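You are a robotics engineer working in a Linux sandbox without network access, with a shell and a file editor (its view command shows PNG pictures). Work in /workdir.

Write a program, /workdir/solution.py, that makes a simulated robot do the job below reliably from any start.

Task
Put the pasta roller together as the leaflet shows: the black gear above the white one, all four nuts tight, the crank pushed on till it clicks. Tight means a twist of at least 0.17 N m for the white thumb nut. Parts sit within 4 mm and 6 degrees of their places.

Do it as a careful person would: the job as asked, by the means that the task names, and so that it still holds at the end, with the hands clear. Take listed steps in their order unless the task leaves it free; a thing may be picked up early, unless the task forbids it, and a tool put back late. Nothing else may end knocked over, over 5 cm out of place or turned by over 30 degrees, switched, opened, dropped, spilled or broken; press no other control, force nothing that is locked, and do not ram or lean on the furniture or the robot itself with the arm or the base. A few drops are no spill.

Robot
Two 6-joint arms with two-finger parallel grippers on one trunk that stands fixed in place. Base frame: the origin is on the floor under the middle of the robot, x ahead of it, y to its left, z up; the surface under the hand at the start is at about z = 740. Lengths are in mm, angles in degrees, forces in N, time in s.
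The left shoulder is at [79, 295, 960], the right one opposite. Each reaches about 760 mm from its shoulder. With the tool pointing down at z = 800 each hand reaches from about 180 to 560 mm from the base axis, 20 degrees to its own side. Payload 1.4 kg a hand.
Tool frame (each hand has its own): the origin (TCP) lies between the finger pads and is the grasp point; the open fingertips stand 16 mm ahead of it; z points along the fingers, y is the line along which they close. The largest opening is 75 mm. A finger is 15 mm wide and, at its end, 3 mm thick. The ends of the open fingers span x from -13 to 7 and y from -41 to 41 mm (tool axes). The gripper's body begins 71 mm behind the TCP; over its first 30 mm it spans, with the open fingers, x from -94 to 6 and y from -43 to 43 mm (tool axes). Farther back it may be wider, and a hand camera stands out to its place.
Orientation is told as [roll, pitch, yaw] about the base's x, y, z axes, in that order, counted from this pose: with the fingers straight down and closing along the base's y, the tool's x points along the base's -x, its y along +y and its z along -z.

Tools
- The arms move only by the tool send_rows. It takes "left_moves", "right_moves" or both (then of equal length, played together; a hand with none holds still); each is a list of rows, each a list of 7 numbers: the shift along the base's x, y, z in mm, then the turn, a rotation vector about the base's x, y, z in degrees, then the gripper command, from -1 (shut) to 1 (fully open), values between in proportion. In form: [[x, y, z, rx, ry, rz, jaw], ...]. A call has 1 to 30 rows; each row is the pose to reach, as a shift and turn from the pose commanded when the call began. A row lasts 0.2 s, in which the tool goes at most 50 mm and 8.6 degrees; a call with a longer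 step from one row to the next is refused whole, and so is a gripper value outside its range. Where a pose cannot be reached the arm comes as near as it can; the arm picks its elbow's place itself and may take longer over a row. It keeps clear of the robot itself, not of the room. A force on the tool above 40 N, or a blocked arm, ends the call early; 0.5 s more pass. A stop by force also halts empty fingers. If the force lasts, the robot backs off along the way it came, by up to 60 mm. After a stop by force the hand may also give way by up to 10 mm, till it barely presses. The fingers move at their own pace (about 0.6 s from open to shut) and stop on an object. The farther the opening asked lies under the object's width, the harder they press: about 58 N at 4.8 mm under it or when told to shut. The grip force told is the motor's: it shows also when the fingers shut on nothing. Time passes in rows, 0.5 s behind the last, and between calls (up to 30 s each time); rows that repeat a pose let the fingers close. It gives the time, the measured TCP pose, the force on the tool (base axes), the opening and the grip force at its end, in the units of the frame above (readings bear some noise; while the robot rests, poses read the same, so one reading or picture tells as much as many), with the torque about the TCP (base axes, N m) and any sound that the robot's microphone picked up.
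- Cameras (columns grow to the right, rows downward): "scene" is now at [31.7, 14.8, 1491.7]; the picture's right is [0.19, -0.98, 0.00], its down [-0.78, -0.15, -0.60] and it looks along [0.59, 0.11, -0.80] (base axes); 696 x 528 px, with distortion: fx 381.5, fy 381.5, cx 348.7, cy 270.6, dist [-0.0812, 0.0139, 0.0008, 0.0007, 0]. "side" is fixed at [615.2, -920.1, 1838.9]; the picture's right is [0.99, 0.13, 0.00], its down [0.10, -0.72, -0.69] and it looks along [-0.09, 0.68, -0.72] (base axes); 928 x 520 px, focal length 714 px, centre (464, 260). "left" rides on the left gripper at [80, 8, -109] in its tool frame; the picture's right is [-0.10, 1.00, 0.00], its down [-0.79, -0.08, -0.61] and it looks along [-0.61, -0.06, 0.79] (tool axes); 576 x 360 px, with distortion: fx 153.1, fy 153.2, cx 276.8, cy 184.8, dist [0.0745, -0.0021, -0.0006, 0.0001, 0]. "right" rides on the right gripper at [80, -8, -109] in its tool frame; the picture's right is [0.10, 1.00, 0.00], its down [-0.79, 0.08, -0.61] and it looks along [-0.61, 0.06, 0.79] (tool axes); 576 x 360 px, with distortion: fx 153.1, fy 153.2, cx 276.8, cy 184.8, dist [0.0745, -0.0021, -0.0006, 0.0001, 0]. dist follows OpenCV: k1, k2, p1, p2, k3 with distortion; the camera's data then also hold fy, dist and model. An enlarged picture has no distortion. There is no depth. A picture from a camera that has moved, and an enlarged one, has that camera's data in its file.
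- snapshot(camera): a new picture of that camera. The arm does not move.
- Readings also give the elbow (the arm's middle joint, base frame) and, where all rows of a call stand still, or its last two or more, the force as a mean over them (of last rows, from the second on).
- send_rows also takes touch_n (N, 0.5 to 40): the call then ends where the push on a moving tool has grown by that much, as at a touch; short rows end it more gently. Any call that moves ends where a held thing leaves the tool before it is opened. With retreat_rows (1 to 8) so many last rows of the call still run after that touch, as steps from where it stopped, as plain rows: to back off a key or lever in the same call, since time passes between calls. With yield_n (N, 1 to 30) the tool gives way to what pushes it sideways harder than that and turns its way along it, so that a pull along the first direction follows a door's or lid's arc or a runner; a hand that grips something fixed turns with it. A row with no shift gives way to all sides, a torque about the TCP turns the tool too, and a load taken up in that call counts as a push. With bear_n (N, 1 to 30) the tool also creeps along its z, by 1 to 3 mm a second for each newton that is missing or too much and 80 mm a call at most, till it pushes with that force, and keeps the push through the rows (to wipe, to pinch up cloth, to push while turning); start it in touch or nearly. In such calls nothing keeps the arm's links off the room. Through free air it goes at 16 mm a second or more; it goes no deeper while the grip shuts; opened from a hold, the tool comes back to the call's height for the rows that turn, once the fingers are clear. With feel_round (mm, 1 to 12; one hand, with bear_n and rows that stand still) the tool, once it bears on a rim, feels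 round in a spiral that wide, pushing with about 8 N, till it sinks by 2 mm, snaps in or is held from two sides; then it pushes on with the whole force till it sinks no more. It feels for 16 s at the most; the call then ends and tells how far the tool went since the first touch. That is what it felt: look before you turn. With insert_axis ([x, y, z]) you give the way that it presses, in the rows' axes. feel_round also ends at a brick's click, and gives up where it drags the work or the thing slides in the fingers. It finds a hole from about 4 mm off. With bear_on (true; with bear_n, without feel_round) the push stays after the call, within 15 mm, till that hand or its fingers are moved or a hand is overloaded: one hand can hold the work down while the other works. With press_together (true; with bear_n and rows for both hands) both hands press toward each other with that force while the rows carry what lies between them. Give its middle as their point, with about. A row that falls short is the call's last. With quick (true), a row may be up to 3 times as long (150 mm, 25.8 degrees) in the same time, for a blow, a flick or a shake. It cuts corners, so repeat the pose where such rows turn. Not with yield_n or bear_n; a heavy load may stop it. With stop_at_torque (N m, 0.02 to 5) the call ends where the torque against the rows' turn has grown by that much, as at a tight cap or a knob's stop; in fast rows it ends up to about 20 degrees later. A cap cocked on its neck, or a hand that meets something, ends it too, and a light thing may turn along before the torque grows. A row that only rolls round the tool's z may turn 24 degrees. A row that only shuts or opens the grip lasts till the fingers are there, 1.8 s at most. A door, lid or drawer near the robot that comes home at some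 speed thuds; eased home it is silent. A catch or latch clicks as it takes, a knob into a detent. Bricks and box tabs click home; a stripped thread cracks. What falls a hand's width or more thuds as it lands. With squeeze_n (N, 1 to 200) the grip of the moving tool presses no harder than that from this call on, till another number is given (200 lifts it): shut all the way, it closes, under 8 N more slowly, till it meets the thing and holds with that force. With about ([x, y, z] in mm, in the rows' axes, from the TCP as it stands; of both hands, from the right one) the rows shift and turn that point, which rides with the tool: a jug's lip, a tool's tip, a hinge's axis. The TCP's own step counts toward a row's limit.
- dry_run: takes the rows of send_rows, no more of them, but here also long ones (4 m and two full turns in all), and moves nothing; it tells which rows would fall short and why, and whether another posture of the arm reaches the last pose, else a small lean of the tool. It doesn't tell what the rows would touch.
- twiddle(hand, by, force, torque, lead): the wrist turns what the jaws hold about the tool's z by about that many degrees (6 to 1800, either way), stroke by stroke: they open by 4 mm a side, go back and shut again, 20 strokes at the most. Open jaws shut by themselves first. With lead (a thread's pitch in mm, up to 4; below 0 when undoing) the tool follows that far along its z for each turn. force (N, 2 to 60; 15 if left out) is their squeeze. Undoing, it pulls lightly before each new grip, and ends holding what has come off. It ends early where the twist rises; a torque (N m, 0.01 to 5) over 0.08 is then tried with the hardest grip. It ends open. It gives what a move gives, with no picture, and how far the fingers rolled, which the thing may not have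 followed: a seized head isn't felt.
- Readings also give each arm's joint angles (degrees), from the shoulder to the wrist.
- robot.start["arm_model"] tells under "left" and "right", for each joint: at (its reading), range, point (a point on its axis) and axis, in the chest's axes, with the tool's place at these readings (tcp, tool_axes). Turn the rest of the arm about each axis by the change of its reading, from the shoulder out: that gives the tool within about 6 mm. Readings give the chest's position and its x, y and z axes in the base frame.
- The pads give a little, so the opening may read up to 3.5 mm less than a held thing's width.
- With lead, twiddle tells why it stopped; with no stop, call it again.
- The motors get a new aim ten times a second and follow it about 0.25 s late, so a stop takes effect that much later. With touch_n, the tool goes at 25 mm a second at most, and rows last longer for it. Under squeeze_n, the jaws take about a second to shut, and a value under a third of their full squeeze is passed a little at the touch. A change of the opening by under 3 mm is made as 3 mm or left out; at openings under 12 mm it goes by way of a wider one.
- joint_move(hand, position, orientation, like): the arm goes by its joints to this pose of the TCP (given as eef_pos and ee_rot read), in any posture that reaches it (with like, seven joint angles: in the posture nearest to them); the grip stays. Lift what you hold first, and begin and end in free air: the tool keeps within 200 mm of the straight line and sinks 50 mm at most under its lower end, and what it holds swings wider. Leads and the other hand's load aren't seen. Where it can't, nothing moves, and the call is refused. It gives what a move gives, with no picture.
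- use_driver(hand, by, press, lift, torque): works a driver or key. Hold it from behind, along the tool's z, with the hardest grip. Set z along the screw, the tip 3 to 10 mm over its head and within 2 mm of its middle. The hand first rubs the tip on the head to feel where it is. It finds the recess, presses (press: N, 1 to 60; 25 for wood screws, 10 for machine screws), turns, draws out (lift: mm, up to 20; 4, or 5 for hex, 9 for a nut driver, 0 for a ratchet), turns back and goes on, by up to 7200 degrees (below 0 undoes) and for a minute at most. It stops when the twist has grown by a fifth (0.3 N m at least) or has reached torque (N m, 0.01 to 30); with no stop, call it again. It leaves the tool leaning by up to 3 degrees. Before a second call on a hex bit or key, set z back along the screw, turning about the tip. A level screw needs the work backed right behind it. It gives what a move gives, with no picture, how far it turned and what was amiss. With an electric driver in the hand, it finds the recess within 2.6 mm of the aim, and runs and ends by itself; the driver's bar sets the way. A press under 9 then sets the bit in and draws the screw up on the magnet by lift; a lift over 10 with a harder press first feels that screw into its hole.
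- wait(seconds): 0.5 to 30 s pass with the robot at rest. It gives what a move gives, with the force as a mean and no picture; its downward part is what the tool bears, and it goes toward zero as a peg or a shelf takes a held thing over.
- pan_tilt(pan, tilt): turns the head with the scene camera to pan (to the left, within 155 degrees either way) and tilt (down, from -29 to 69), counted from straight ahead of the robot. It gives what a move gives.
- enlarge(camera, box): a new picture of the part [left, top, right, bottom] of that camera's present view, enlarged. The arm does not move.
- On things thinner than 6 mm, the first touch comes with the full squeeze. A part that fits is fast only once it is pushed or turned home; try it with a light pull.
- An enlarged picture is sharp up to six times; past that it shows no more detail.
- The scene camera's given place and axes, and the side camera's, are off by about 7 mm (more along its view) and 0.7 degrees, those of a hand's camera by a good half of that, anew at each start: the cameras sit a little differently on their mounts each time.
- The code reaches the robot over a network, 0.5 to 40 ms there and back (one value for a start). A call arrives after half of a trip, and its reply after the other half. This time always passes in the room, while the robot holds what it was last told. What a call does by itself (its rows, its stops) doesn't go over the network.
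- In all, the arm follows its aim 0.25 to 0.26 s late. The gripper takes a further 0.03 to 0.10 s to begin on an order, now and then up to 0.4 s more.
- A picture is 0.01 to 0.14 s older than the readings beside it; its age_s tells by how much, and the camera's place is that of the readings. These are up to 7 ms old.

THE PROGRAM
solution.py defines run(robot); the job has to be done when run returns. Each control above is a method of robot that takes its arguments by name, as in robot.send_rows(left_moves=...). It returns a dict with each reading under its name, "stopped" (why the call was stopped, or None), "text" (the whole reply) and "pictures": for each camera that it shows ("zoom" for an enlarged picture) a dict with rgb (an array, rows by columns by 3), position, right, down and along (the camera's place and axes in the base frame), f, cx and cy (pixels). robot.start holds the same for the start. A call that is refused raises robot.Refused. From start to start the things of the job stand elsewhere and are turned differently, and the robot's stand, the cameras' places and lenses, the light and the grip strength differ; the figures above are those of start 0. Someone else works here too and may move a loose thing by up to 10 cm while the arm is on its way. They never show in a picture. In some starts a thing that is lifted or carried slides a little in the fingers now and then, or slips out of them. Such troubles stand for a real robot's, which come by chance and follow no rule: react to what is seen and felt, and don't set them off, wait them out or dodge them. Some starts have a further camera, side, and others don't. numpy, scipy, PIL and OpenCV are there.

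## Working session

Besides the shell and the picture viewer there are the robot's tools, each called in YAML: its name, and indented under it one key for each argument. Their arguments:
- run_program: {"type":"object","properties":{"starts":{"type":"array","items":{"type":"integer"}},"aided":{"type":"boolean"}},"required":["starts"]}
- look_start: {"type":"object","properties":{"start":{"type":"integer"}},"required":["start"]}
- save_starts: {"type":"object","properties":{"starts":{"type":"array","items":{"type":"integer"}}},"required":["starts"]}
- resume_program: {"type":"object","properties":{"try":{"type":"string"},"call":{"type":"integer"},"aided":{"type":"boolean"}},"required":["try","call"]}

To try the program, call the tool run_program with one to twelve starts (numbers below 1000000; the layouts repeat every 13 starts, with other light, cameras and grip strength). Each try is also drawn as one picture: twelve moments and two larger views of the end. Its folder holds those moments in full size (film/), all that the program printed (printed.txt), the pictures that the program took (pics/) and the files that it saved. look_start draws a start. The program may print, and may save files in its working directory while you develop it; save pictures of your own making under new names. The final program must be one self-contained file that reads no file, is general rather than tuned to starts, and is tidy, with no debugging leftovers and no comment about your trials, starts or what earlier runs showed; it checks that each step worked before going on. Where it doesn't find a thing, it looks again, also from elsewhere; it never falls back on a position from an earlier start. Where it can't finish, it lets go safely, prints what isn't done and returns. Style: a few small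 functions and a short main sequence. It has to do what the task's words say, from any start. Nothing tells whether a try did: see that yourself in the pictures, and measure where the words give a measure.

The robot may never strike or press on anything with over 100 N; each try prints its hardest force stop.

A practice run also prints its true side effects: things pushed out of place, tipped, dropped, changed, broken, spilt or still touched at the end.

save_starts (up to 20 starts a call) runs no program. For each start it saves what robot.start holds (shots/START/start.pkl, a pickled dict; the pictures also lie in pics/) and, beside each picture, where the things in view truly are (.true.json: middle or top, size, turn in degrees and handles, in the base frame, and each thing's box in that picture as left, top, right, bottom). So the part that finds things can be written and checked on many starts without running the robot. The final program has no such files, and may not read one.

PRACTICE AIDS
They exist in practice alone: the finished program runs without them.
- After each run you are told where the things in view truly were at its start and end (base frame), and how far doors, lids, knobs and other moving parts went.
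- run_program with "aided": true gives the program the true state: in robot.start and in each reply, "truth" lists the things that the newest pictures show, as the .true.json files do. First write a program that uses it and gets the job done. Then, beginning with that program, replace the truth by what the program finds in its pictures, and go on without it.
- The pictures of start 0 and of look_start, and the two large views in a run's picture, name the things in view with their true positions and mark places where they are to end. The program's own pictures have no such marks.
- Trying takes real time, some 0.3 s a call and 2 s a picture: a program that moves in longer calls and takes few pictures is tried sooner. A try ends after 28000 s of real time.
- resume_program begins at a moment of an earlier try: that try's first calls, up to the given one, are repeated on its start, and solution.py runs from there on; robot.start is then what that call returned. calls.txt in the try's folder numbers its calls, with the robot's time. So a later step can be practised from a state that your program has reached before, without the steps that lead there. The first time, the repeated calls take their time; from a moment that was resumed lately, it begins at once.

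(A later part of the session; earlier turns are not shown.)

run_program:
  starts: [13,14,17,18,19,21,22,23]

```text
start 13: the program ran to its end; ended at 2003 s after 907 calls; force stops 0; side effects: pr table0 on the floor; picture: runs/018_start13/film.png
truly, at the start (base frame, mm): red roller frame middle [521.0, 111.0, 808.0], turned -108.0 degrees; white-geared roller middle [437.0, 423.0, 770.0], turned 2.0 degrees; feed table middle [581.0, 483.0, 785.0], turned -88.0 degrees; bridge plate middle [586.0, 348.0, 753.0], turned 2.0 degrees; black-geared roller middle [508.0, 416.0, 770.0], turned 2.0 degrees; feed table middle [669.0, 486.0, 785.0], turned -88.0 degrees; bridge plate middle [666.0, 351.0, 753.0], turned 2.0 degrees; brass bearing block middle [449.0, -86.0, 765.0], turned -92.0 degrees; brass bearing block middle [447.0, -152.0, 765.0], turned -92.0 degrees; brass bearing block middle [445.0, -218.0, 765.0], turned -92.0 degrees; brass bearing block middle [443.0, -284.0, 765.0], turned -92.0 degrees; flour tray middle [608.0, -130.0, 758.0], turned -92.0 degrees; white thumb nut middle [516.0, -88.0, 756.0], turned 88.0 degrees; white thumb nut middle [514.0, -154.0, 756.0], turned 88.0 degrees; white thumb nut middle [512.0, -220.0, 756.0], turned 88.0 degrees; white thumb nut middle [510.0, -286.0, 756.0], turned 88.0 degrees
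truly, at the end (base frame, mm): red roller frame middle [331.0, 92.0, 808.0], turned -87.0 degrees; white-geared roller middle [330.0, 98.0, 812.0], turned 4.0 degrees; feed table middle [-52.0, 316.0, 61.0], turned 50.0 degrees; bridge plate middle [320.0, 301.0, 764.0], turned 147.0 degrees; black-geared roller middle [331.0, 91.0, 846.0], turned -176.0 degrees; feed table middle [749.0, 496.0, 765.0], turned -94.0 degrees; bridge plate middle [325.0, 171.0, 859.0], turned 93.0 degrees; brass bearing block middle [326.0, 172.0, 836.0], turned -86.0 degrees; brass bearing block middle [335.0, 12.0, 802.0], turned -87.0 degrees; brass bearing block middle [336.0, 12.0, 836.0], turned -86.0 degrees; brass bearing block middle [325.0, 172.0, 802.0], turned -87.0 degrees; flour tray middle [330.0, 93.0, 762.0], turned 93.0 degrees; white thumb nut middle [310.0, 10.0, 878.0], turned -145.0 degrees; white thumb nut middle [360.0, 13.0, 872.0], turned 152.0 degrees; white thumb nut middle [301.0, 170.0, 878.0], turned 117.0 degrees; white thumb nut middle [351.0, 173.0, 878.0], turned 2.0 degrees

start 14: the program ran to its end; ended at 1059 s after 660 calls; force stops 0; side effects: none; picture: runs/018_start14/film.png
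truly, at the start (base frame, mm): red roller frame middle [535.0, 151.0, 808.0], turned -74.0 degrees; white-geared roller middle [434.0, 436.0, 770.0], turned 0.0 degrees; feed table middle [580.0, 490.0, 785.0], turned -90.0 degrees; bridge plate middle [580.0, 355.0, 753.0], turned 0.0 degrees; black-geared roller middle [504.0, 426.0, 770.0], turned 0.0 degrees; feed table middle [668.0, 490.0, 785.0], turned -90.0 degrees; bridge plate middle [660.0, 355.0, 753.0], turned 0.0 degrees; brass bearing block middle [427.0, -78.0, 765.0], turned -86.0 degrees; brass bearing block middle [431.0, -144.0, 765.0], turned -86.0 degrees; brass bearing block middle [435.0, -210.0, 765.0], turned -86.0 degrees; brass bearing block middle [439.0, -276.0, 765.0], turned -86.0 degrees; flour tray middle [589.0, -107.0, 758.0], turned -86.0 degrees; white thumb nut middle [494.0, -74.0, 756.0], turned 94.0 degrees; white thumb nut middle [498.0, -140.0, 756.0], turned 94.0 degrees; white thumb nut middle [502.0, -206.0, 756.0], turned 94.0 degrees; white thumb nut middle [506.0, -271.0, 756.0], turned 94.0 degrees
truly, at the end (base frame, mm): red roller frame middle [338.0, 82.0, 808.0], turned -90.0 degrees; white-geared roller middle [337.0, 88.0, 812.0], turned 0.0 degrees; feed table middle [398.0, 82.0, 789.0], turned 90.0 degrees; bridge plate middle [338.0, 162.0, 859.0], turned 90.0 degrees; black-geared roller middle [338.0, 81.0, 846.0], turned 180.0 degrees; feed table middle [753.0, 507.0, 765.0], turned -73.0 degrees; bridge plate middle [630.0, 354.0, 753.0], turned -1.0 degrees; brass bearing block middle [338.0, 162.0, 802.0], turned 90.0 degrees; brass bearing block middle [337.0, 2.0, 802.0], turned -90.0 degrees; brass bearing block middle [338.0, 163.0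, 836.0], turned 90.0 degrees; brass bearing block middle [337.0, 2.0, 836.0], turned -90.0 degrees; flour tray middle [207.0, -90.0, 750.0], turned 30.0 degrees; white thumb nut middle [363.0, 162.0, 878.0], turned 13.0 degrees; white thumb nut middle [313.0, 162.0, 878.0], turned 13.0 degrees; white thumb nut middle [362.0, 2.0, 878.0], turned -25.0 degrees; white thumb nut middle [312.0, 2.0, 872.0], turned -56.0 degrees

start 17: the program ran to its end; ended at 957 s after 555 calls; force stops 0; side effects: none; picture: runs/018_start17/film.png
truly, at the start (base frame, mm): red roller frame middle [512.0, 124.0, 808.0], turned -112.0 degrees; white-geared roller middle [439.0, 424.0, 770.0], turned -1.0 degrees; feed table middle [585.0, 476.0, 785.0], turned -91.0 degrees; bridge plate middle [584.0, 341.0, 753.0], turned -1.0 degrees; black-geared roller middle [509.0, 414.0, 770.0], turned -1.0 degrees; feed table middle [673.0, 475.0, 785.0], turned -91.0 degrees; bridge plate middle [664.0, 340.0, 753.0], turned -1.0 degrees; brass bearing block middle [425.0, -80.0, 765.0], turned -91.0 degrees; brass bearing block middle [424.0, -146.0, 765.0], turned -91.0 degrees; brass bearing block middle [423.0, -212.0, 765.0], turned -91.0 degrees; brass bearing block middle [422.0, -278.0, 765.0], turned -91.0 degrees; flour tray middle [584.0, -121.0, 758.0], turned -91.0 degrees; white thumb nut middle [492.0, -81.0, 756.0], turned 89.0 degrees; white thumb nut middle [491.0, -147.0, 756.0], turned 89.0 degrees; white thumb nut middle [490.0, -213.0, 756.0], turned 89.0 degrees; white thumb nut middle [489.0, -279.0, 756.0], turned 89.0 degrees
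truly, at the end (base frame, mm): red roller frame middle [331.0, 78.0, 808.0], turned -86.0 degrees; white-geared roller middle [330.0, 85.0, 812.0], turned 4.0 degrees; feed table middle [390.0, 82.0, 789.0], turned 94.0 degrees; bridge plate middle [324.0, 158.0, 859.0], turned -85.0 degrees; black-geared roller middle [331.0, 77.0, 846.0], turned -175.0 degrees; feed table middle [758.0, 491.0, 765.0], turned -77.0 degrees; bridge plate middle [338.0, -1.0, 859.0], turned 95.0 degrees; brass bearing block middle [337.0, -2.0, 836.0], turned -86.0 degrees; brass bearing block middle [325.0, 158.0, 836.0], turned 95.0 degrees; brass bearing block middle [337.0, -2.0, 802.0], turned -85.0 degrees; brass bearing block middle [325.0, 158.0, 802.0], turned 95.0 degrees; flour tray middle [330.0, 78.0, 762.0], turned 94.0 degrees; white thumb nut middle [312.0, -4.0, 878.0], turned -53.0 degrees; white thumb nut middle [362.0, 0.0, 872.0], turned -62.0 degrees; white thumb nut middle [300.0, 156.0, 878.0], turned 0.0 degrees; white thumb nut middle [350.0, 159.0, 878.0], turned -70.0 degrees

start 18: the program ran to its end; ended at 1010 s after 603 calls; force stops 0; side effects: none; picture: runs/018_start18/film.png
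truly, at the start (base frame, mm): red roller frame middle [538.0, 92.0, 808.0], turned -77.0 degrees; white-geared roller middle [440.0, 429.0, 770.0], turned -2.0 degrees; feed table middle [588.0, 478.0, 785.0], turned -92.0 degrees; bridge plate middle [582.0, 343.0, 753.0], turned -2.0 degrees; black-geared roller middle [510.0, 417.0, 770.0], turned -2.0 degrees; feed table middle [676.0, 474.0, 785.0], turned -92.0 degrees; bridge plate middle [662.0, 339.0, 753.0], turned -2.0 degrees; brass bearing block middle [438.0, -90.0, 765.0], turned -89.0 degrees; brass bearing block middle [440.0, -156.0, 765.0], turned -89.0 degrees; brass bearing block middle [442.0, -222.0, 765.0], turned -89.0 degrees; brass bearing block middle [443.0, -288.0, 765.0], turned -89.0 degrees; flour tray middle [599.0, -125.0, 758.0], turned -89.0 degrees; white thumb nut middle [505.0, -89.0, 756.0], turned 91.0 degrees; white thumb nut middle [507.0, -155.0, 756.0], turned 91.0 degrees; white thumb nut middle [509.0, -221.0, 756.0], turned 91.0 degrees; white thumb nut middle [510.0, -286.0, 756.0], turned 91.0 degrees
truly, at the end (base frame, mm): red roller frame middle [337.0, 84.0, 808.0], turned -93.0 degrees; white-geared roller middle [336.0, 91.0, 812.0], turned -3.0 degrees; feed table middle [396.0, 80.0, 789.0], turned 87.0 degrees; bridge plate middle [342.0, 164.0, 859.0], turned 87.0 degrees; black-geared roller middle [337.0, 83.0, 846.0], turned 177.0 degrees; feed table middle [757.0, 496.0, 765.0], turned -82.0 degrees; bridge plate middle [332.0, 5.0, 859.0], turned 87.0 degrees; brass bearing block middle [341.0, 164.0, 802.0], turned 87.0 degrees; brass bearing block middle [332.0, 3.0, 802.0], turned -93.0 degrees; brass bearing block middle [341.0, 164.0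, 836.0], turned 87.0 degrees; brass bearing block middle [332.0, 4.0, 836.0], turned -93.0 degrees; flour tray middle [638.0, -166.0, 758.0], turned -89.0 degrees; white thumb nut middle [366.0, 162.0, 878.0], turned -75.0 degrees; white thumb nut middle [316.0, 165.0, 878.0], turned -11.0 degrees; white thumb nut middle [357.0, 3.0, 878.0], turned 148.0 degrees; white thumb nut middle [307.0, 5.0, 872.0], turned -98.0 degrees

start 19: the program ran to its end; ended at 931 s after 561 calls; force stops 0; side effects: none; picture: runs/018_start19/film.png
truly, at the start (base frame, mm): red roller frame middle [544.0, 92.0, 808.0], turned -102.0 degrees; white-geared roller middle [422.0, 403.0, 770.0], turned 2.0 degrees; feed table middle [567.0, 462.0, 785.0], turned -88.0 degrees; bridge plate middle [570.0, 327.0, 753.0], turned 2.0 degrees; black-geared roller middle [493.0, 396.0, 770.0], turned 2.0 degrees; feed table middle [654.0, 464.0, 785.0], turned -88.0 degrees; bridge plate middle [650.0, 329.0, 753.0], turned 2.0 degrees; brass bearing block middle [435.0, -91.0, 765.0], turned -90.0 degrees; brass bearing block middle [435.0, -157.0, 765.0], turned -90.0 degrees; brass bearing block middle [435.0, -223.0, 765.0], turned -90.0 degrees; brass bearing block middle [435.0, -289.0, 765.0], turned -90.0 degrees; flour tray middle [595.0, -130.0, 758.0], turned -90.0 degrees; white thumb nut middle [502.0, -91.0, 756.0], turned 90.0 degrees; white thumb nut middle [502.0, -157.0, 756.0], turned 90.0 degrees; white thumb nut middle [502.0, -223.0, 756.0], turned 90.0 degrees; white thumb nut middle [502.0, -289.0, 756.0], turned 90.0 degrees
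truly, at the end (base frame, mm): red roller frame middle [337.0, 88.0, 808.0], turned -85.0 degrees; white-geared roller middle [337.0, 91.0, 812.0], turned 5.0 degrees; feed table middle [397.0, 93.0, 789.0], turned 95.0 degrees; bridge plate middle [331.0, 168.0, 859.0], turned 95.0 degrees; black-geared roller middle [338.0, 84.0, 846.0], turned -175.0 degrees; feed table middle [738.0, 491.0, 765.0], turned -73.0 degrees; bridge plate middle [345.0, 9.0, 859.0], turned 96.0 degrees; brass bearing block middle [344.0, 7.0, 836.0], turned -85.0 degrees; brass bearing block middle [330.0, 168.0, 836.0], turned 95.0 degrees; brass bearing block middle [344.0, 7.0, 802.0], turned -85.0 degrees; brass bearing block middle [330.0, 167.0, 802.0], turned 95.0 degrees; flour tray middle [337.0, 88.0, 762.0], turned 95.0 degrees; white thumb nut middle [320.0, 6.0, 878.0], turned -25.0 degrees; white thumb nut middle [369.0, 10.0, 878.0], turned 154.0 degrees; white thumb nut middle [306.0, 165.0, 878.0], turned -27.0 degrees; white thumb nut middle [355.0, 170.0, 872.0], turned -20.0 degrees

start 21: the program ran to its end; ended at 920 s after 538 calls; force stops 0; side effects: none; picture: runs/018_start21/film.png
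truly, at the start (base frame, mm): red roller frame middle [501.0, 121.0, 808.0], turned -123.0 degrees; white-geared roller middle [434.0, 436.0, 770.0], turned 0.0 degrees; feed table middle [580.0, 490.0, 785.0], turned -90.0 degrees; bridge plate middle [580.0, 355.0, 753.0], turned 0.0 degrees; black-geared roller middle [504.0, 426.0, 770.0], turned 0.0 degrees; feed table middle [668.0, 490.0, 785.0], turned -90.0 degrees; bridge plate middle [660.0, 355.0, 753.0], turned 0.0 degrees; brass bearing block middle [436.0, -91.0, 765.0], turned -90.0 degrees; brass bearing block middle [437.0, -157.0, 765.0], turned -90.0 degrees; brass bearing block middle [437.0, -223.0, 765.0], turned -90.0 degrees; brass bearing block middle [438.0, -289.0, 765.0], turned -90.0 degrees; flour tray middle [597.0, -130.0, 758.0], turned -90.0 degrees; white thumb nut middle [503.0, -91.0, 756.0], turned 90.0 degrees; white thumb nut middle [504.0, -157.0, 756.0], turned 90.0 degrees; white thumb nut middle [504.0, -223.0, 756.0], turned 90.0 degrees; white thumb nut middle [505.0, -289.0, 756.0], turned 90.0 degrees
truly, at the end (base frame, mm): red roller frame middle [347.0, 86.0, 808.0], turned -90.0 degrees; white-geared roller middle [347.0, 93.0, 812.0], turned 0.0 degrees; feed table middle [407.0, 85.0, 789.0], turned 89.0 degrees; bridge plate middle [348.0, 166.0, 859.0], turned 90.0 degrees; black-geared roller middle [348.0, 85.0, 846.0], turned 180.0 degrees; feed table middle [753.0, 508.0, 765.0], turned -74.0 degrees; bridge plate middle [346.0, 5.0, 859.0], turned 90.0 degrees; brass bearing block middle [347.0, 166.0, 802.0], turned 90.0 degrees; brass bearing block middle [347.0, 5.0, 802.0], turned -90.0 degrees; brass bearing block middle [348.0, 166.0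, 836.0], turned 90.0 degrees; brass bearing block middle [347.0, 5.0, 836.0], turned -90.0 degrees; flour tray middle [347.0, 87.0, 762.0], turned -90.0 degrees; white thumb nut middle [373.0, 166.0, 878.0], turned -136.0 degrees; white thumb nut middle [323.0, 166.0, 878.0], turned -42.0 degrees; white thumb nut middle [372.0, 6.0, 872.0], turned -65.0 degrees; white thumb nut middle [322.0, 6.0, 878.0], turned 155.0 degrees

start 22: the program ran to its end; ended at 932 s after 548 calls; force stops 0; side effects: none; picture: runs/018_start22/film.png
truly, at the start (base frame, mm): red roller frame middle [529.0, 145.0, 808.0], turned -109.0 degrees; white-geared roller middle [430.0, 432.0, 770.0], turned 0.0 degrees; feed table middle [576.0, 487.0, 785.0], turned -90.0 degrees; bridge plate middle [576.0, 352.0, 753.0], turned 0.0 degrees; black-geared roller middle [500.0, 423.0, 770.0], turned 0.0 degrees; feed table middle [664.0, 487.0, 785.0], turned -90.0 degrees; bridge plate middle [656.0, 352.0, 753.0], turned 0.0 degrees; brass bearing block middle [425.0, -83.0, 765.0], turned -90.0 degrees; brass bearing block middle [425.0, -149.0, 765.0], turned -90.0 degrees; brass bearing block middle [424.0, -215.0, 765.0], turned -90.0 degrees; brass bearing block middle [424.0, -281.0, 765.0], turned -90.0 degrees; flour tray middle [585.0, -124.0, 758.0], turned -90.0 degrees; white thumb nut middle [492.0, -84.0, 756.0], turned 90.0 degrees; white thumb nut middle [492.0, -150.0, 756.0], turned 90.0 degrees; white thumb nut middle [491.0, -216.0, 756.0], turned 90.0 degrees; white thumb nut middle [491.0, -282.0, 756.0], turned 90.0 degrees
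truly, at the end (base frame, mm): red roller frame middle [335.0, 85.0, 808.0], turned -87.0 degrees; white-geared roller middle [334.0, 91.0, 812.0], turned 3.0 degrees; feed table middle [395.0, 88.0, 789.0], turned 93.0 degrees; bridge plate middle [330.0, 165.0, 859.0], turned -86.0 degrees; black-geared roller middle [335.0, 83.0, 846.0], turned -176.0 degrees; feed table middle [748.0, 507.0, 765.0], turned -74.0 degrees; bridge plate middle [339.0, 6.0, 859.0], turned 94.0 degrees; brass bearing block middle [330.0, 165.0, 836.0], turned -86.0 degrees; brass bearing block middle [339.0, 4.0, 802.0], turned -86.0 degrees; brass bearing block middle [330.0, 165.0, 802.0], turned 94.0 degrees; brass bearing block middle [340.0, 4.0, 836.0], turned -86.0 degrees; flour tray middle [334.0, 85.0, 762.0], turned 93.0 degrees; white thumb nut middle [315.0, 3.0, 872.0], turned -122.0 degrees; white thumb nut middle [365.0, 6.0, 878.0], turned -29.0 degrees; white thumb nut middle [305.0, 163.0, 878.0], turned -162.0 degrees; white thumb nut middle [355.0, 166.0, 878.0], turned -115.0 degrees

start 23: the program ran to its end; ended at 997 s after 586 calls; force stops 0; side effects: none; picture: runs/018_start23/film.png
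truly, at the start (base frame, mm): red roller frame middle [567.0, 153.0, 808.0], turned -94.0 degrees; white-geared roller middle [422.0, 421.0, 770.0], turned 3.0 degrees; feed table middle [565.0, 483.0, 785.0], turned -87.0 degrees; bridge plate middle [572.0, 348.0, 753.0], turned 3.0 degrees; black-geared roller middle [492.0, 416.0, 770.0], turned 3.0 degrees; feed table middle [653.0, 488.0, 785.0], turned -87.0 degrees; bridge plate middle [652.0, 352.0, 753.0], turned 3.0 degrees; brass bearing block middle [441.0, -68.0, 765.0], turned -96.0 degrees; brass bearing block middle [434.0, -134.0, 765.0], turned -96.0 degrees; brass bearing block middle [426.0, -199.0, 765.0], turned -96.0 degrees; brass bearing block middle [419.0, -265.0, 765.0], turned -96.0 degrees; flour tray middle [596.0, -124.0, 758.0], turned -96.0 degrees; white thumb nut middle [507.0, -75.0, 756.0], turned 84.0 degrees; white thumb nut middle [500.0, -141.0, 756.0], turned 84.0 degrees; white thumb nut middle [493.0, -207.0, 756.0], turned 84.0 degrees; white thumb nut middle [486.0, -272.0, 756.0], turned 84.0 degrees
truly, at the end (base frame, mm): red roller frame middle [331.0, 85.0, 808.0], turned -90.0 degrees; white-geared roller middle [331.0, 91.0, 812.0], turned 0.0 degrees; feed table middle [391.0, 85.0, 789.0], turned 90.0 degrees; bridge plate middle [330.0, 165.0, 859.0], turned 91.0 degrees; black-geared roller middle [332.0, 82.0, 846.0], turned -180.0 degrees; feed table middle [728.0, 517.0, 765.0], turned -77.0 degrees; bridge plate middle [331.0, 6.0, 859.0], turned 90.0 degrees; brass bearing block middle [332.0, 5.0, 836.0], turned -90.0 degrees; brass bearing block middle [331.0, 166.0, 836.0], turned 90.0 degrees; brass bearing block middle [332.0, 5.0, 802.0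], turned -90.0 degrees; brass bearing block middle [331.0, 165.0, 802.0], turned 90.0 degrees; flour tray middle [330.0, 86.0, 762.0], turned 90.0 degrees; white thumb nut middle [306.0, 5.0, 878.0], turned -156.0 degrees; white thumb nut middle [356.0, 5.0, 878.0], turned -36.0 degrees; white thumb nut middle [306.0, 165.0, 878.0], turned -3.0 degrees; white thumb nut middle [356.0, 165.0, 872.0], turned -50.0 degrees
```

```bash
cd /workdir && ./sm 18
```

```text
== 13
[1@33] 48 74s SETBACK the frame does not show where it was
[3@124] 131 215s SETBACK the fingers missed the feed table
[3@124] 152 248s SETBACK the fingers missed the feed table
[3@124] 180 294s SETBACK the feed table does not show where it was
[3@124] 250 533s SETBACK no way to take the feed table
[4@256] 301 765s SETBACK no way to take the feed table
[4@256] 360 997s SETBACK no way to take the feed table
[4@256] 409 1186s SETBACK stopped in row 3 (left hand): the held thing left the tool
[4@256] 430 1219s SETBACK the fingers missed the feed table
[6@470] 474 1298s SETBACK the block does not show where it was
[11@580] 588 1512s heard: thud
[11@580] 594 1518s SETBACK the bridge does not show where it was
[12@637] 637 1570s SETBACK the bridge is out of reach
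[12@637] 660 1580s SETBACK the bridge is out of reach
[12@637] 683 1600s SETBACK the bridge is out of reach
[12@637] 706 1620s SETBACK the bridge is out of reach
[15@778] 844 1894s SETBACK stopped in row 6 (right hand): the torque grew by the amount asked
[15@778] 845 1894s TWIST 6 -0.23 50.2 50.2 22.9
[15@778] 846 1895s TWIST 12 0.21 47.5 44.2 22.9
[15@778] 847 1896s TWIST 18 0.28 42.6 38.6 22.9
[15@778] 848 1896s TWIST 24 0.39 37.3 33.1 22.6
[17@876] 894 1985s heard: snap
== 14
[2@82] 98 156s SETBACK the tray does not show where it was
[2@82] 112 166s SETBACK the tray is out of reach
[2@82] 125 180s SETBACK the tray is out of reach
[2@82] 138 193s SETBACK the tray is out of reach
[4@185] 190 286s SETBACK the fingers missed the feed table
[4@185] 204 296s SETBACK the feed table is out of reach
[4@185] 217 316s SETBACK the feed table is out of reach
[4@185] 230 329s SETBACK the feed table is out of reach
[12@381] 418 661s SETBACK no way to take the bridge
[12@381] 429 670s SETBACK the bridge is out of reach
[12@381] 441 680s SETBACK the bridge is out of reach
[12@381] 453 690s SETBACK the bridge is out of reach
[16@557] 623 1004s SETBACK stopped in row 5 (right hand): the torque grew by the amount asked
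[16@557] 624 1005s TWIST 6 -0.15 47.4 47.3 22.7
[16@557] 625 1005s TWIST 12 0.3 44.5 41.4 22.7
[16@557] 626 1006s TWIST 18 0.6 40.5 35.8 22.7
[16@557] 626 1006s TWIST 24 0.6 40.5 35.8 22.7
[17@631] 647 1042s heard: snap
== 17
[4@138] 144 238s SETBACK the fingers missed the feed table
[4@138] 158 249s SETBACK the feed table is out of reach
[4@138] 171 264s SETBACK the feed table is out of reach
[4@138] 184 278s SETBACK the feed table is out of reach
[15@428] 497 858s SETBACK stopped in row 6 (right hand): the torque grew by the amount asked
[15@428] 498 858s TWIST 6 -0.21 25.5 25.4 22.3
[15@428] 499 859s TWIST 12 0.37 23.8 19.6 22.3
[15@428] 500 860s TWIST 18 0.58 19.9 14.2 22.4
[15@428] 500 860s TWIST 24 0.58 19.9 14.2 22.4
[17@524] 542 940s heard: snap
== 18
[2@81] 84 123s SETBACK the tray does not show where it was
[2@81] 99 149s SETBACK the tray does not show where it was
[2@81] 139 216s SETBACK the tray does not show where it was
[2@81] 153 225s SETBACK the tray is out of reach
[4@179] 185 291s SETBACK the fingers missed the feed table
[4@179] 200 301s SETBACK the feed table is out of reach
[4@179] 214 316s SETBACK the feed table is out of reach
[4@179] 228 331s SETBACK the feed table is out of reach
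[16@499] 565 950s SETBACK stopped in row 7 (right hand): the torque grew by the amount asked
[16@499] 566 951s TWIST 6 -0.33 19.6 19.4 22.4
[16@499] 567 952s TWIST 12 0.31 17.9 13.7 22.1
[16@499] 568 952s TWIST 18 0.58 14.6 8.3 22.4
[16@499] 568 952s TWIST 24 0.58 14.6 8.3 22.4
[17@573] 590 993s heard: snap
== 19
[1@33] 39 64s SETBACK stopped in row 29 (left hand): the arm was blocked
[4@130] 137 238s SETBACK the fingers missed the feed table
[4@130] 151 248s SETBACK the feed table is out of reach
[4@130] 164 261s SETBACK the feed table is out of reach
[4@130] 177 275s SETBACK the feed table is out of reach
[9@257] 260 424s SETBACK the block does not show where it was
[13@350] 447 743s SETBACK stopped in row 7 (left hand): the torque grew by the amount asked
[13@350] 448 744s TWIST 6 -0.33 20.0 19.9 22.3
[13@350] 449 744s TWIST 12 0.42 19.1 14.3 22.3
[13@350] 449 744s TWIST 18 0.42 19.1 14.3 22.3
[13@350] 449 744s TWIST 24 0.42 19.1 14.3 22.3
[17@531] 548 913s heard: snap
== 21
[4@125] 131 212s SETBACK the fingers missed the feed table
[4@125] 144 222s SETBACK the feed table is out of reach
[4@125] 157 237s SETBACK the feed table is out of reach
[4@125] 170 251s SETBACK the feed table is out of reach
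[15@416] 482 827s SETBACK stopped in row 6 (right hand): the torque grew by the amount asked
[15@416] 483 828s TWIST 6 -0.2 20.6 20.5 22.1
[15@416] 484 829s TWIST 12 0.27 19.4 14.8 22.4
[15@416] 485 830s TWIST 18 0.59 15.5 9.3 22.4
[15@416] 485 830s TWIST 24 0.59 15.5 9.3 22.4
[17@508] 525 903s heard: snap
== 22
[4@126] 131 225s SETBACK the fingers missed the feed table
[4@126] 145 235s SETBACK the feed table is out of reach
[4@126] 158 249s SETBACK the feed table is out of reach
[4@126] 171 263s SETBACK the feed table is out of reach
[5@177] 180 281s SETBACK the block does not show where it was
[16@445] 511 872s SETBACK stopped in row 6 (right hand): the torque grew by the amount asked
[16@445] 512 872s TWIST 6 -0.24 20.9 20.8 22.1
[16@445] 513 873s TWIST 12 0.41 20.2 15.1 22.1
[16@445] 513 873s TWIST 18 0.41 20.2 15.1 22.1
[16@445] 513 873s TWIST 24 0.41 20.2 15.1 22.1
[17@518] 535 915s heard: snap
== 23
[4@128] 135 240s SETBACK the fingers missed the feed table
[4@128] 149 250s SETBACK the feed table is out of reach
[4@128] 162 264s SETBACK the feed table is out of reach
[4@128] 175 279s SETBACK the feed table is out of reach
[13@324] 331 563s SETBACK stopped in row 22 (right hand): the held thing left the tool
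[13@324] 406 703s SETBACK stopped in row 7 (left hand): the torque grew by the amount asked
[13@324] 407 704s TWIST 6 -0.19 13.8 13.7 22.4
[13@324] 408 704s TWIST 12 0.47 12.7 8.1 22.4
[13@324] 408 704s TWIST 18 0.47 12.7 8.1 22.4
[13@324] 408 704s TWIST 24 0.47 12.7 8.1 22.4
[17@488] 537 923s SETBACK the crank does not go in
[17@488] 573 980s heard: snap
```

```bash
cd /workdir && ./lg 18 17 138 146; echo; ./lg 18 14 82 113 'go l' ; echo;  ./lg 18 18 81 153 'go l'
```

```text
138 223s fit left frame f304 score 0.77/0.79 [-0.38 -0.03 -0.1 -0.1 0.08 0.14] [-0.08 0 -0 -0 -0 0.06]
138 223s fit left feed table f304 score 0.75/0.75 [2.24 1.18 1.11 0.56 -1.83 0.67]
138 223s CONFIRM feed table 0.75 151 [2.24 1.18 1.11 0.56 -1.83 0.67]
138 223s CK 4
138 223s STEP 4
138 223s plan feed table [681 488 785] 'left' 3 [-59.5 0  25] [0  -0.59 -0.81] 'q' [12. 76. 36. 34. -8. -10] 'to' [320. 400. 740] [2. 22. 140. -2. 29. 53] cost 60
139 230s go l 22 [628 429 846] err [-0.6 1.5 -2.6] w 17.6 F [1 -1 1] M -0.02
141 232s fit left feed table f379 score 0.78/0.80 [0.77 -0.26 1.13 0.04 0.37 0.02] [-0.07 0.77 -0 -0 0 0.28]
142 235s go l 13 [680 429 773] err [-1.9 -2.3 -5.6] w 17.6 F [0 -0 -0] M -0.05
143 237s go l 9 [682 430 776] err [-1.6 -0.9 -5.2] w 17.6 F [-12 -2 0] M -0.03
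144 238s grip l 0 0.0 39.3
144 238s SETBACK the fingers missed the feed table

82 117s fit right frame f285 score 0.79/0.79 [-0.58 -0.65 -0.01 -0.02 -0.01 0.07]
82 117s fit right frame f285 score 0.81/0.76 [-0.64 -1.4 -0.05 -0.08 -0.3 -0.01] [1.06 1.33 0 -0 -0 0.09]
82 117s CK 2
82 117s STEP 2
82 117s plan tray [586 -102 758] 'right' 2 [-54  3.39 22.62] [0  -0.41 -0.91] 'q' [15. 67. 50. 44. -3. -11] 'to' [290. -100. 740] [32. 36. 110. 37. 25. 87] cost 42
83 126s go r 19 [570 -157 807] err [-0 -1.1 -0.7] w 16.9 F [0 -0 2] M 0.01
85 127s fit right tray f485 score 0.69/0.67 [1.83 0.62 0.86 0.05 0.31 -0.2] [-1.21 1.39 -0.03 0.01 0 0.29]
86 129s go r 8 [586 -157 771] err [-0.8 1.2 -0.3] w 16.9 F [-6 -1 0] M -0.01
87 130s grip r 0 2.2 56.9
88 137s go r 28 [338 -76 777] err [-0.5 0 -0.8] w 2.2 F [-0 1 2] M -0.03
89 138s go r 6 [338 -76 761] err [-4.6 -1.4 1.6] w 2.2 F [-1 -1 5] M 0.04
92 142s go r 4 [340 -87 791] err [-1.1 1.2 -1.6] w 10.1 F [-2 -0 -2] M -0.01
94 143s fit right tray f485 score 0.76/0.76 [0.3 -1.6 -0.02 0 -0 -0.54]
94 143s fit right tray f485 score 0.78/0.78 [-0.48 0.25 -0.61 0.3 -0.06 -0.11] [0.25 -0.83 -0 0 -0 0.36]
94 143s plan tray [283 -99 750] 'left' 46 [-35  0  25.5] [-0. 0. -1] 'q' [-63. 54. 74. 51. 2. -91] 'to' [334. 86. 754] [-41. 34. 110. 37. 2. -53] cost 7
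95 148s go r 23 [203 -466 1009] err [-2.1 -0.1 -0.2] w 10.1 F [2 0 -1] M 0.01
98 156s fit left tray f352 score 0.16/0.16 [1.12 -0.68 0.47 0.09 -0 0.03] [0.85 0.63 0 0 0 1.06]
98 156s SETBACK the tray does not show where it was
104 166s go r 4 [203 -466 1009] err [-1.1 0.6 1] w 10.1 F [-2 2 -1] M 0.02
112 166s found tray [715 513 763 69 69 69 91]
112 166s SETBACK the tray is out of reach

81 116s fit right frame f283 score 0.83/0.83 [1.37 1.95 -0.06 -0.01 -0.02 -0.29]
81 116s fit right frame f283 score 0.86/0.86 [0.03 0.08 -0.39 -0.08 -0.23 -0.03] [-0.5 0.57 -0 -0 -0 0.08]
81 116s CK 2
81 116s STEP 2
81 116s plan tray [602 -127 758] 'right' 2 [-54  3.39 22.62] [0  -0.41 -0.91] 'q' [13. 67. 51. 42. -4. -9] 'to' [290. -100. 740] [34. 35. 111. 35. 25. 87] cost 43
82 122s go r 19 [584 -181 807] err [-1.6 -1.2 -2.9] w 17.0 F [2 1 2] M 0.0
84 123s fit right tray f484 score 0.14/0.37 [-0.67 1.16 1.55 0.24 -0.02 0.34] [-4.24 -1.2 -0 -0 0 -0.26]
84 123s SETBACK the tray does not show where it was
90 131s go r 14 [211 -468 1009] err [0.2 0.6 -1.7] w 17.0 F [1 -0 0] M -0.04
96 131s found tray [659 -175 758 126 129 -0 91]
96 131s found bridge [667 338 753 0 -0 -2 76]
97 148s go r 19 [693 -174 790] err [-3.7 0.8 -6.7] w 60.8 F [1 0 3] M 0.04
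99 149s fit right tray f345 score 0.16/0.53 [0.21 -0.45 0.12 0.1 0.05 0.03] [0.49 -1.14 0 -0 -0 -0.51]
99 149s SETBACK the tray does not show where it was
105 158s go r 19 [211 -468 1009] err [0.8 0.4 -0.3] w 60.8 F [3 -1 1] M 0.0
112 158s found tray [659 -172 758 126 129 -0 90]
113 172s go r 19 [693 -171 790] err [-4.1 -0.1 -8.3] w 60.8 F [-6 -2 2] M 0.01
115 173s fit right tray f347 score 0.85/0.44 [-7.68 -3.77 0.18 0.2 -0.09 -0.39] [-0.53 -1.42 0 -0 -0 -0.63]
116 175s go r 8 [701 -171 765] err [3.1 1.9 5.7] w 60.8 F [-3 -1 4] M 0.0
117 177s go r 8 [699 -173 762] err [5.3 1.7 8] w 60.8 F [-10 -2 4] M 0.0
118 179s go r 8 [697 -173 759] err [9.4 0.5 11.6] w 60.8 F [-6 -2 2] M 0.06
119 182s go r 10 [701 -171 783] err [-1.2 1 -5.6] w 60.8 F [-8 -2 1] M -0.01
121 183s fit right tray f308 score 0.83/0.83 [0.92 0.11 -0 0 0 -0.03]
121 183s fit right tray f308 score 0.84/0.50 [-0.06 0.64 0.77 0.01 -0.08 -0] [7.16 -0.28 -0 0 0 -0]
122 188s go r 15 [691 -163 790] err [-4.1 -0.2 -9.1] w 60.8 F [5 0 0] M 0.09
124 189s fit right tray f346 score 0.84/0.55 [0.39 0.33 0.17 -0.02 0.03 0.01] [-1.36 0.3 -0 0 -0 0.07]
125 191s go r 9 [701 -164 765] err [3.9 -0.3 4.7] w 60.8 F [2 1 1] M -0.08
126 194s go r 8 [698 -164 762] err [4.3 0.8 7.1] w 60.8 F [-5 -2 3] M 0.0
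127 196s go r 8 [697 -165 759] err [7.4 3.3 10] w 60.8 F [-6 -1 4] M -0.03
128 198s go r 11 [701 -164 783] err [-2 -0.1 -8] w 60.8 F [-8 -2 1] M -0.07
130 199s fit right tray f307 score 0.84/0.84 [0.32 -0.86 -0 0 0 0.02]
130 199s fit right tray f307 score 0.84/0.59 [-0.22 0.54 0.53 0.01 0 -0.02] [0.2 0.22 -0 0 0 -0.04]
131 204s go r 15 [691 -164 790] err [-4.8 -1.2 -10.4] w 60.8 F [0 -1 1] M 0.03
133 205s fit right tray f348 score 0.83/0.51 [0.16 -0.77 -0.3 0.03 -0 -0.05] [-0.73 0.67 -0 0 -0 -0.22]
134 208s go r 9 [701 -164 765] err [3.7 1.6 4.2] w 60.8 F [-7 -2 3] M 0.01
135 210s go r 8 [699 -166 762] err [4.8 -0 6.9] w 60.8 F [-10 -3 4] M 0.03
136 212s go r 8 [697 -165 759] err [6.3 1.3 9.9] w 60.8 F [-4 -1 4] M 0.01
137 215s go r 11 [701 -164 783] err [-3.6 0.3 -11.7] w 60.8 F [-7 -1 1] M -0.02
139 216s fit right tray f312 score 0.14/0.14 [2.63 40.68 -0 0 -0 -1.86]
139 216s fit right tray f312 score 0.13/0.19 [1.35 -0.18 1.58 0.14 0.03 -0.11] [1.72 1.09 -0 0 0 0.55]
139 216s SETBACK the tray does not show where it was
145 225s go r 19 [209 -465 1010] err [-0 -0.7 0.5] w 60.8 F [2 -1 1] M -0.01
153 225s found tray [790 -151 750 180 -0 0 91]
153 225s SETBACK the tray is out of reach
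```

```bash
cd /workdir && ./lg 18 13 33 70 'go r|grip' | cut -c1-150; echo; ./lg 18 13 124 200 'go r' | cut -c1-150
```

```text
33 49s fit left mat f280 score 0.94/0.83 [1.4 -1.61 1.8 -0.95 -0.2 0.11] [-2.84 1.09 0 0 -0 0.17]
33 49s CK 1
33 49s STEP 1
33 49s plan frame [523 113 809] 'left' 16 [-80  -28.66 73.83] [0  0.21 -0.98] 'q' [-13. 56. 60. 57. -2. -12] 'to' [399. 108. 740] [-23. 21. 119. 36. 7
34 52s go l 9 [502 204 907] err [-0.1 0 -2.3] w 33.3 F [-6 1 -1] M 0.01
36 53s fit left frame f276 score 0.85/0.85 [-0.38 -1.01 0.28 -0.35 0.05 0.07] [-1.04 -0.27 0 0 -0 -0.07]
37 55s go l 10 [521 199 814] err [-2.1 0.7 -1.5] w 33.3 F [-1 2 3] M 0.01
39 62s go l 24 [337 167 813] err [6.1 4.5 -1.9] w 16.2 F [22 -1 -0] M 0.34
42 67s go l 6 [333 160 889] err [0.9 0.2 -0.6] w 23.2 F [-2 1 -3] M -0.06
45 69s fit left frame f266 score 0.75/0.75 [-1.7 2.63 -0.06 -0.01 0.03 0.65]
45 69s fit left frame f266 score 0.81/0.81 [0.16 -0 0.66 0.49 -0.37 -0.1] [1.4 1.01 0 -0 0 0.1]
45 69s plan frame [420 114 808] 'left' 16 [80. -27. 78] [0. 0. -1] 'q' [-30. 61. 50. 74. -2. 52] 'to' [339. 87. 740] [-43. 43. 84. 58. -2. 35] cost 13
46 73s go l 16 [465 15 911] err [-4.2 1.9 -14.6] w 33.1 F [6 -2 1] M -0.01
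48 74s fit left frame f273 score 0.13/0.13 [-0.74 -2.38 0.62 0.4 -0.51 0.02] [-2.52 0.02 -0 -0 0 -0.33]
48 74s SETBACK the frame does not show where it was
51 80s go l 17 [209 472 1010] err [-1.9 -1.3 -8.7] w 33.1 F [-0 -1 -2] M 0.0
61 84s plan frame [419 116 808] 'left' 16 [80. -27. 78] [0. 0. -1] 'q' [-30. 60. 52. 73. -2. 52] 'to' [339. 88. 740] [-43. 42. 85. 58. -2. 35] cost 12
62 88s go l 14 [466 15 911] err [-3.1 -0.8 -7.3] w 33.1 F [4 -2 2] M -0.04
64 89s fit left frame f277 score 0.65/0.65 [-2.4 -3.72 -7.69 1.82 -1.29 0.33] [-0.67 -0.68 -0 -0.01 0.01 0.26]
65 92s go l 13 [434 33 817] err [2.7 -4.8 11.9] w 33.1 F [-5 2 5] M -0.01
66 94s go l 7 [432 36 815] err [0.8 -3.2 8.2] w 33.1 F [1 -3 6] M 0.09
67 96s go l 7 [433 36 811] err [0.8 -3.4 11.1] w 33.1 F [-6 4 4] M 0.07
69 102s go l 16 [312 9 821] err [-2.7 8.8 1.5] w 15.9 F [19 2 -3] M -0.5

124 197s fit left frame f363 score 0.68/0.64 [-0.33 0.17 -0.11 -0.18 -0.03 -0.08] [-0.18 -0.09 -0 -0 0 -0.12]
124 197s fit left tray f363 score 0.86/0.86 [-0.62 -0.45 -0.58 0.13 0.59 -0.05]
124 197s CONFIRM tray 0.86 208 [-0.62 -0.45 -0.58 0.13 0.59 -0.05]
124 197s CK 3
124 197s STEP 3
124 197s plan feed table [584 485 785] 'left' 3 [-59.5 0  25] [0  -0.41 -0.91] 'q' [13. 65. 53. 43. -5. -18] 'to' [310. 500. 740] [25. 29. 124. 12. 13
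125 205s go l 23 [549 425 855] err [-1.5 -0.2 -3.4] w 18.0 F [1 0 1] M -0.02
127 206s fit left feed table f385 score 0.80/0.79 [0.01 1.12 1.41 -0.15 0.52 0.29] [0.33 -0.04 0.01 -0 0 0.09]
128 209s go l 10 [586 426 773] err [31.3 11.8 61.1] w 18.0 F [-9 -1 13] M 0.0
129 212s go l 10 [583 423 770] err [37.3 14.8 64.2] w 18.0 F [-6 -0 14] M 0.01
130 214s go l 11 [579 420 767] err [-6.4 -2.1 0] w 18.0 F [-8 -1 4] M 0.08
131 215s grip l 0 0.0 44.9
131 215s SETBACK the fingers missed the feed table
134 218s grip l 10.0 9.9 0.2
135 222s go l 17 [209 471 1007] err [-1.2 -1 1.5] w 9.9 F [1 -1 -0] M 0.01
145 226s found feed table [650 501 785 0 -0 99 76] [747 499 765 71 66 66 66]
145 226s plan feed table [650 501 785] 'left' 3 [-59.5  4.7  31.47] [0  -0.59 -0.81] 'q' [13. 75. 36. 38. -3. -11] 'to' [310. 500. 740] [21. 24. 135. 
146 238s go l 13 [605 434 848] err [-5 0 -11.1] w 18.0 F [-5 -1 1] M 0.01
148 239s fit left feed table f389 score 0.74/0.77 [1.15 -0.13 0.36 -0.15 0.35 0.02] [0 0.54 0.01 -0 -0 0.01]
149 242s go l 13 [654 441 780] err [-0.6 -0.3 -2.6] w 18.0 F [1 1 1] M -0.01
150 244s go l 9 [654 442 781] err [-4.6 -1.1 -9.4] w 18.0 F [-6 -1 1] M 0.02
151 247s go l 9 [658 442 785] err [-2.3 -1.9 -7] w 18.0 F [3 2 1] M 0.04
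152 248s grip l 0 0.0 44.4
152 248s SETBACK the fingers missed the feed table
155 250s grip l 10.0 9.9 0.1
156 254s go l 18 [209 471 1007] err [-3.5 -5.6 -4.8] w 9.9 F [-0 -1 -4] M -0.04
166 258s found feed table [672 506 785 0 -0 117 84]
166 258s plan feed table [672 506 785] 'left' 3 [61.99 7.85 33.72] [-0.21 -0.65 -0.73] 'q' [26. 75. 39. 29. -12. -7] 'to' [310. 500. 740] [53. 46. 92.
167 271s go l 13 [589 550 833] err [-2.9 -2.4 -7.2] w 18.0 F [-4 -1 1] M 0.01
169 272s fit left feed table f409 score 0.76/0.77 [-0.68 -0.08 0.4 -0.12 0.49 0.13] [0.01 -0.22 0 -0 0 -0.61]
170 276s go l 13 [637 558 782] err [-1.7 -0.5 -7.2] w 18.0 F [-10 -5 2] M -0.04
171 278s go l 9 [639 558 785] err [-2.6 0.3 -5.7] w 18.0 F [-11 -5 1] M -0.04
172 280s go l 8 [640 558 787] err [0.1 0.4 0.9] w 18.0 F [-1 -0 1] M -0.03
173 281s grip l 0 2.3 57.9
174 287s go l 26 [337 557 793] err [-0.6 3.9 0.2] w 2.3 F [0 -0 -0] M -0.01
175 289s go l 6 [337 557 778] err [-0.3 3.3 6.3] w 2.3 F [-1 2 6] M -0.05
178 292s go l 6 [307 590 828] err [-0.3 -1.4 -1.9] w 8.4 F [-0 -1 -2] M 0.02
180 294s fit left feed table f393 score 0.22/0.22 [-3.29 0.6 -0.01 -0 0 -1.94]
180 294s fit left feed table f393 score 0.20/0.26 [-1.58 -1.63 -0.43 0.16 0.02 -0.05] [-1.03 1.27 -0 0 -0 -3.92]
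180 294s SETBACK the feed table does not show where it was
183 300s go l 18 [209 471 1007] err [0.9 0.7 -0.6] w 8.4 F [-1 0 -0] M -0.01
194 303s found feed table
```

```bash
cd /workdir && for a in "19 257 278" "22 177 198" "23 324 352" "13 470 490" "13 580 612" "13 400 432"; do echo "-- $a"; ./lg 18 $a ' go |CK|STEP|CONFIRM|TEXT' | cut -c1-140; done
```

```text
-- 19 257 278
257 416s fit right frame f349 score 0.75/0.74 [-0.08 -0.61 0.28 -0.18 0.07 -0.09] [0.44 -0 0 -0 0 -0.1]
257 416s fit right block f349 score 0.79/0.79 [0.33 0.26 0.6 -0.35 -0.38 0.37]
257 416s plan block [434 -92 765] 'right' 23 [0. 0. 30] [0. 0. -1] 'q' [27. 52. 75. 50. 0. -28] 'to' [343. 7. 820] [45. 43. 75. 60. 0. -41] 
260 424s fit right block f521 score 0.02/0.39 [-0.71 -0.55 1.1 0.03 -0.08 -0.08] [-0.85 0.45 -0 -0 -0 -0.67]
272 433s found block [454 -142 765 -0 -0 89 80]
272 433s plan block [454 -142 765] 'right' 23 [0. 0. 30] [0. 0. -1] 'q' [20. 52. 76. 50. 0. -22] 'to' [343. 7. 820] [44. 43. 75. 60. 0. -41]
275 452s fit right block f522 score 0.73/0.68 [-0.84 -0.3 1.8 0.49 -0.14 0.05] [-0.34 -0.21 -0.01 -0 0 0.1]
277 455s grip r 0 22.7 49.8
-- 22 177 198
177 277s plan block [428 -276 765] 'right' 23 [0  -2.49 33.74] [0  0.21 -0.98] 'q' [1. 52. 78. 60. 4. -3] 'to' [333. 169. 786] [67. 56. 61. 
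180 281s fit right block f536 score 0.07/0.58 [-3.98 1.28 -0.29 0.52 -0.39 -0.03] [1.16 2.17 -0 -0 0 -0.76]
193 289s found block [456 -288 765 -0 -0 84 76]
193 289s plan block [428 -211 765] 'right' 23 [0  -2.49 33.74] [0  0.21 -0.98] 'q' [10. 54. 75. 61. 6. -11] 'to' [333. 169. 786] [67. 56. 61
196 316s fit right block f541 score 0.85/0.71 [-3.5 0.92 0.51 0.31 -0.56 -0.03] [-0.05 -0.05 0 -0 0 0.31]
198 318s grip r 0 23.0 49.9
-- 23 324 352
324 545s fit left frame f385 score 0.72/0.66 [-0.12 -0.65 0.26 -0.34 -0.06 0.01] [-0.56 -0.1 0 -0 -0 -0.01]
324 545s fit left bridge f385 score 0.88/0.88 [0.44 1.04 1.91 1.91 -0.96 -0.31]
324 545s plan nut [489 -267 756] 'right' 23.5 [0  -0  21.5] [-0. 0. -1] 'q' [1. 55. 73. 53. 0. -29] 'to' [290. -100. 740] [32. 27. 128. 25. 
328 554s fit right nut f597 score 0.66/0.62 [-0.64 0.34 0.78 0.07 -0.06 -0.15] [0.11 0.07 -0 0 0 4.6]
330 558s grip r 0 22.4 58.0
342 572s found nut [288 -102 748 0 0 0 73]
342 572s plan nut [288 -102 748] 'left' 23.5 [0  -0  21.5] [-0. 0. -1] 'q' [-60. 68. 48. 64. -3. -1] 'to' [356. 171. 871] [-31. 15. 108. 58.
345 587s fit left nut f592 score 0.65/0.65 [-0.03 0.38 0.2 0.02 -0.13 0] [-0.7 -0.43 0 0 0 0.02]
348 592s grip l 0 22.0 57.8
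351 599s fit left frame f380 score 0.83/0.77 [-0.75 -0.77 0.03 0.13 0.02 0.05] [-0.17 0.6 0 0 -0 0]
351 599s GAP [1.74 -0.26 15.74] [0.26 0.26 0.06]
351 599s fit left nut f380 score 0.71/0.71 [-0.56 0.54 -0.4 2.11 1.55 0.01]
351 599s fit left nut f380 score 0.71/0.71 [-0.6 0.61 -0.38 2.38 1.74 0.01]
352 601s GAP [0.18 -0.65 4.37] [-0.37 0.04 -0.07]
-- 13 470 490
470 1290s fit left frame f334 score 0.74/0.73 [-0.05 0.25 -0.31 0.06 -0.22 -0.08] [0.18 -0.04 -0 -0 0 -0.13]
470 1290s fit left block f334 score 0.79/0.79 [5.36 0.35 -1.56 0.3 -3.74 0.03]
470 1290s plan block [448 -217 765] 'right' 23 [0. 0. 30] [0. 0. -1] 'q' [10. 50. 80. 53. 0. -12] 'to' [337. 13. 786] [43. 48. 74. 60. 0. -4
474 1298s fit right block f518 score 0.00/0.47 [-0.65 -0.52 -0.04 0.14 -0.24 -0.23] [0 0.9 -0 -0 -0 0.25]
487 1306s found feed table [328 483 765 87 26 26 76]
487 1306s found block [471 -269 765 -0 0 94 74]
487 1306s plan block [450 -151 765] 'right' 23 [0. 0. 30] [0. 0. -1] 'q' [18. 54. 72. 57. 0. -20] 'to' [337. 13. 786] [43. 49. 74. 61. 0. -4
490 1333s fit right block f523 score 0.78/0.70 [-0.51 -0.97 0.25 0 -0.46 0.06] [0.04 0.02 0.01 -0 0 0.02]
-- 13 580 612
580 1490s fit left frame f235 score 0.84/0.77 [0.14 0.39 -0.66 0.16 -0.22 -0.01] [0.11 -0.34 -0 0 0 -0.02]
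580 1490s fit left black roller f235 score 0.62/0.62 [0.27 1.07 -0.72 -0.03 0.09 -2.16]
580 1490s plan bridge [589 350 753] 'left' 18 [-1.4  0  19.29] [0.1  0  -0.99] 'q' [0. 74. 37. 68. -0. -96] 'to' [320. 300. 740] [4. 32. 121
583 1497s fit left bridge f412 score 0.77/0.52 [1.74 -1.53 1.7 -0.41 0 0.27] [4.98 0.86 -0 0 -0 -0.31]
587 1505s grip l 0 17.1 58.1
594 1518s fit left bridge f423 score 0.26/0.26 [-1.27 -4.88 0 0 -0 -3.15]
594 1518s fit left bridge f423 score 0.31/0.27 [0.6 -0.13 1.43 -0.03 0.02 -0.02] [1.64 -5.38 0 0 0 -5.08]
603 1526s found mat
608 1526s found feed table
608 1526s found bridge [327 461 745 -0 -0 96 86] [894 409 749 -82 60 82 64]
-- 13 400 432
401 1140s fit left feed table f273 score 0.66/0.66 [-11.57 -0.02 -0.37 -0 1.61 -0]
401 1140s fit left feed table f273 score 0.64/0.73 [-0.3 -0.19 -1.2 -0.12 0.04 -0.02] [-0.9 -0.01 0.77 -0 0.14 -0]
401 1140s plan feed table [342 426 765] 'left' 3 [-61.99 8.72 32.85] [0.21 -0.73 -0.65] 'q' [-3. 58. 90. 72. 25. -26] 'to' [310. 500. 740] [
404 1176s fit left feed table f367 score 0.74/0.77 [-0.21 1.39 2.18 0.1 -0.36 -0.28] [1.78 0.01 0 0 -0.22 0]
408 1185s grip l 0 1.7 58.3
423 1195s found feed table [336 457 765 84 39 39 73]
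423 1195s plan feed table [336 457 765] 'left' 3 [-59.5  5.95 30.35] [0  -0.74 -0.67] 'q' [3. 55. 98. 66. 26. -42] 'to' [320. 400. 740] [-4.
426 1211s fit left feed table f378 score 0.71/0.73 [-0.11 1.71 1.08 -0.03 -0.29 -0.41] [1.6 0 -0.95 0 -0.16 -0]
430 1219s grip l 0 0.0 43.9
```

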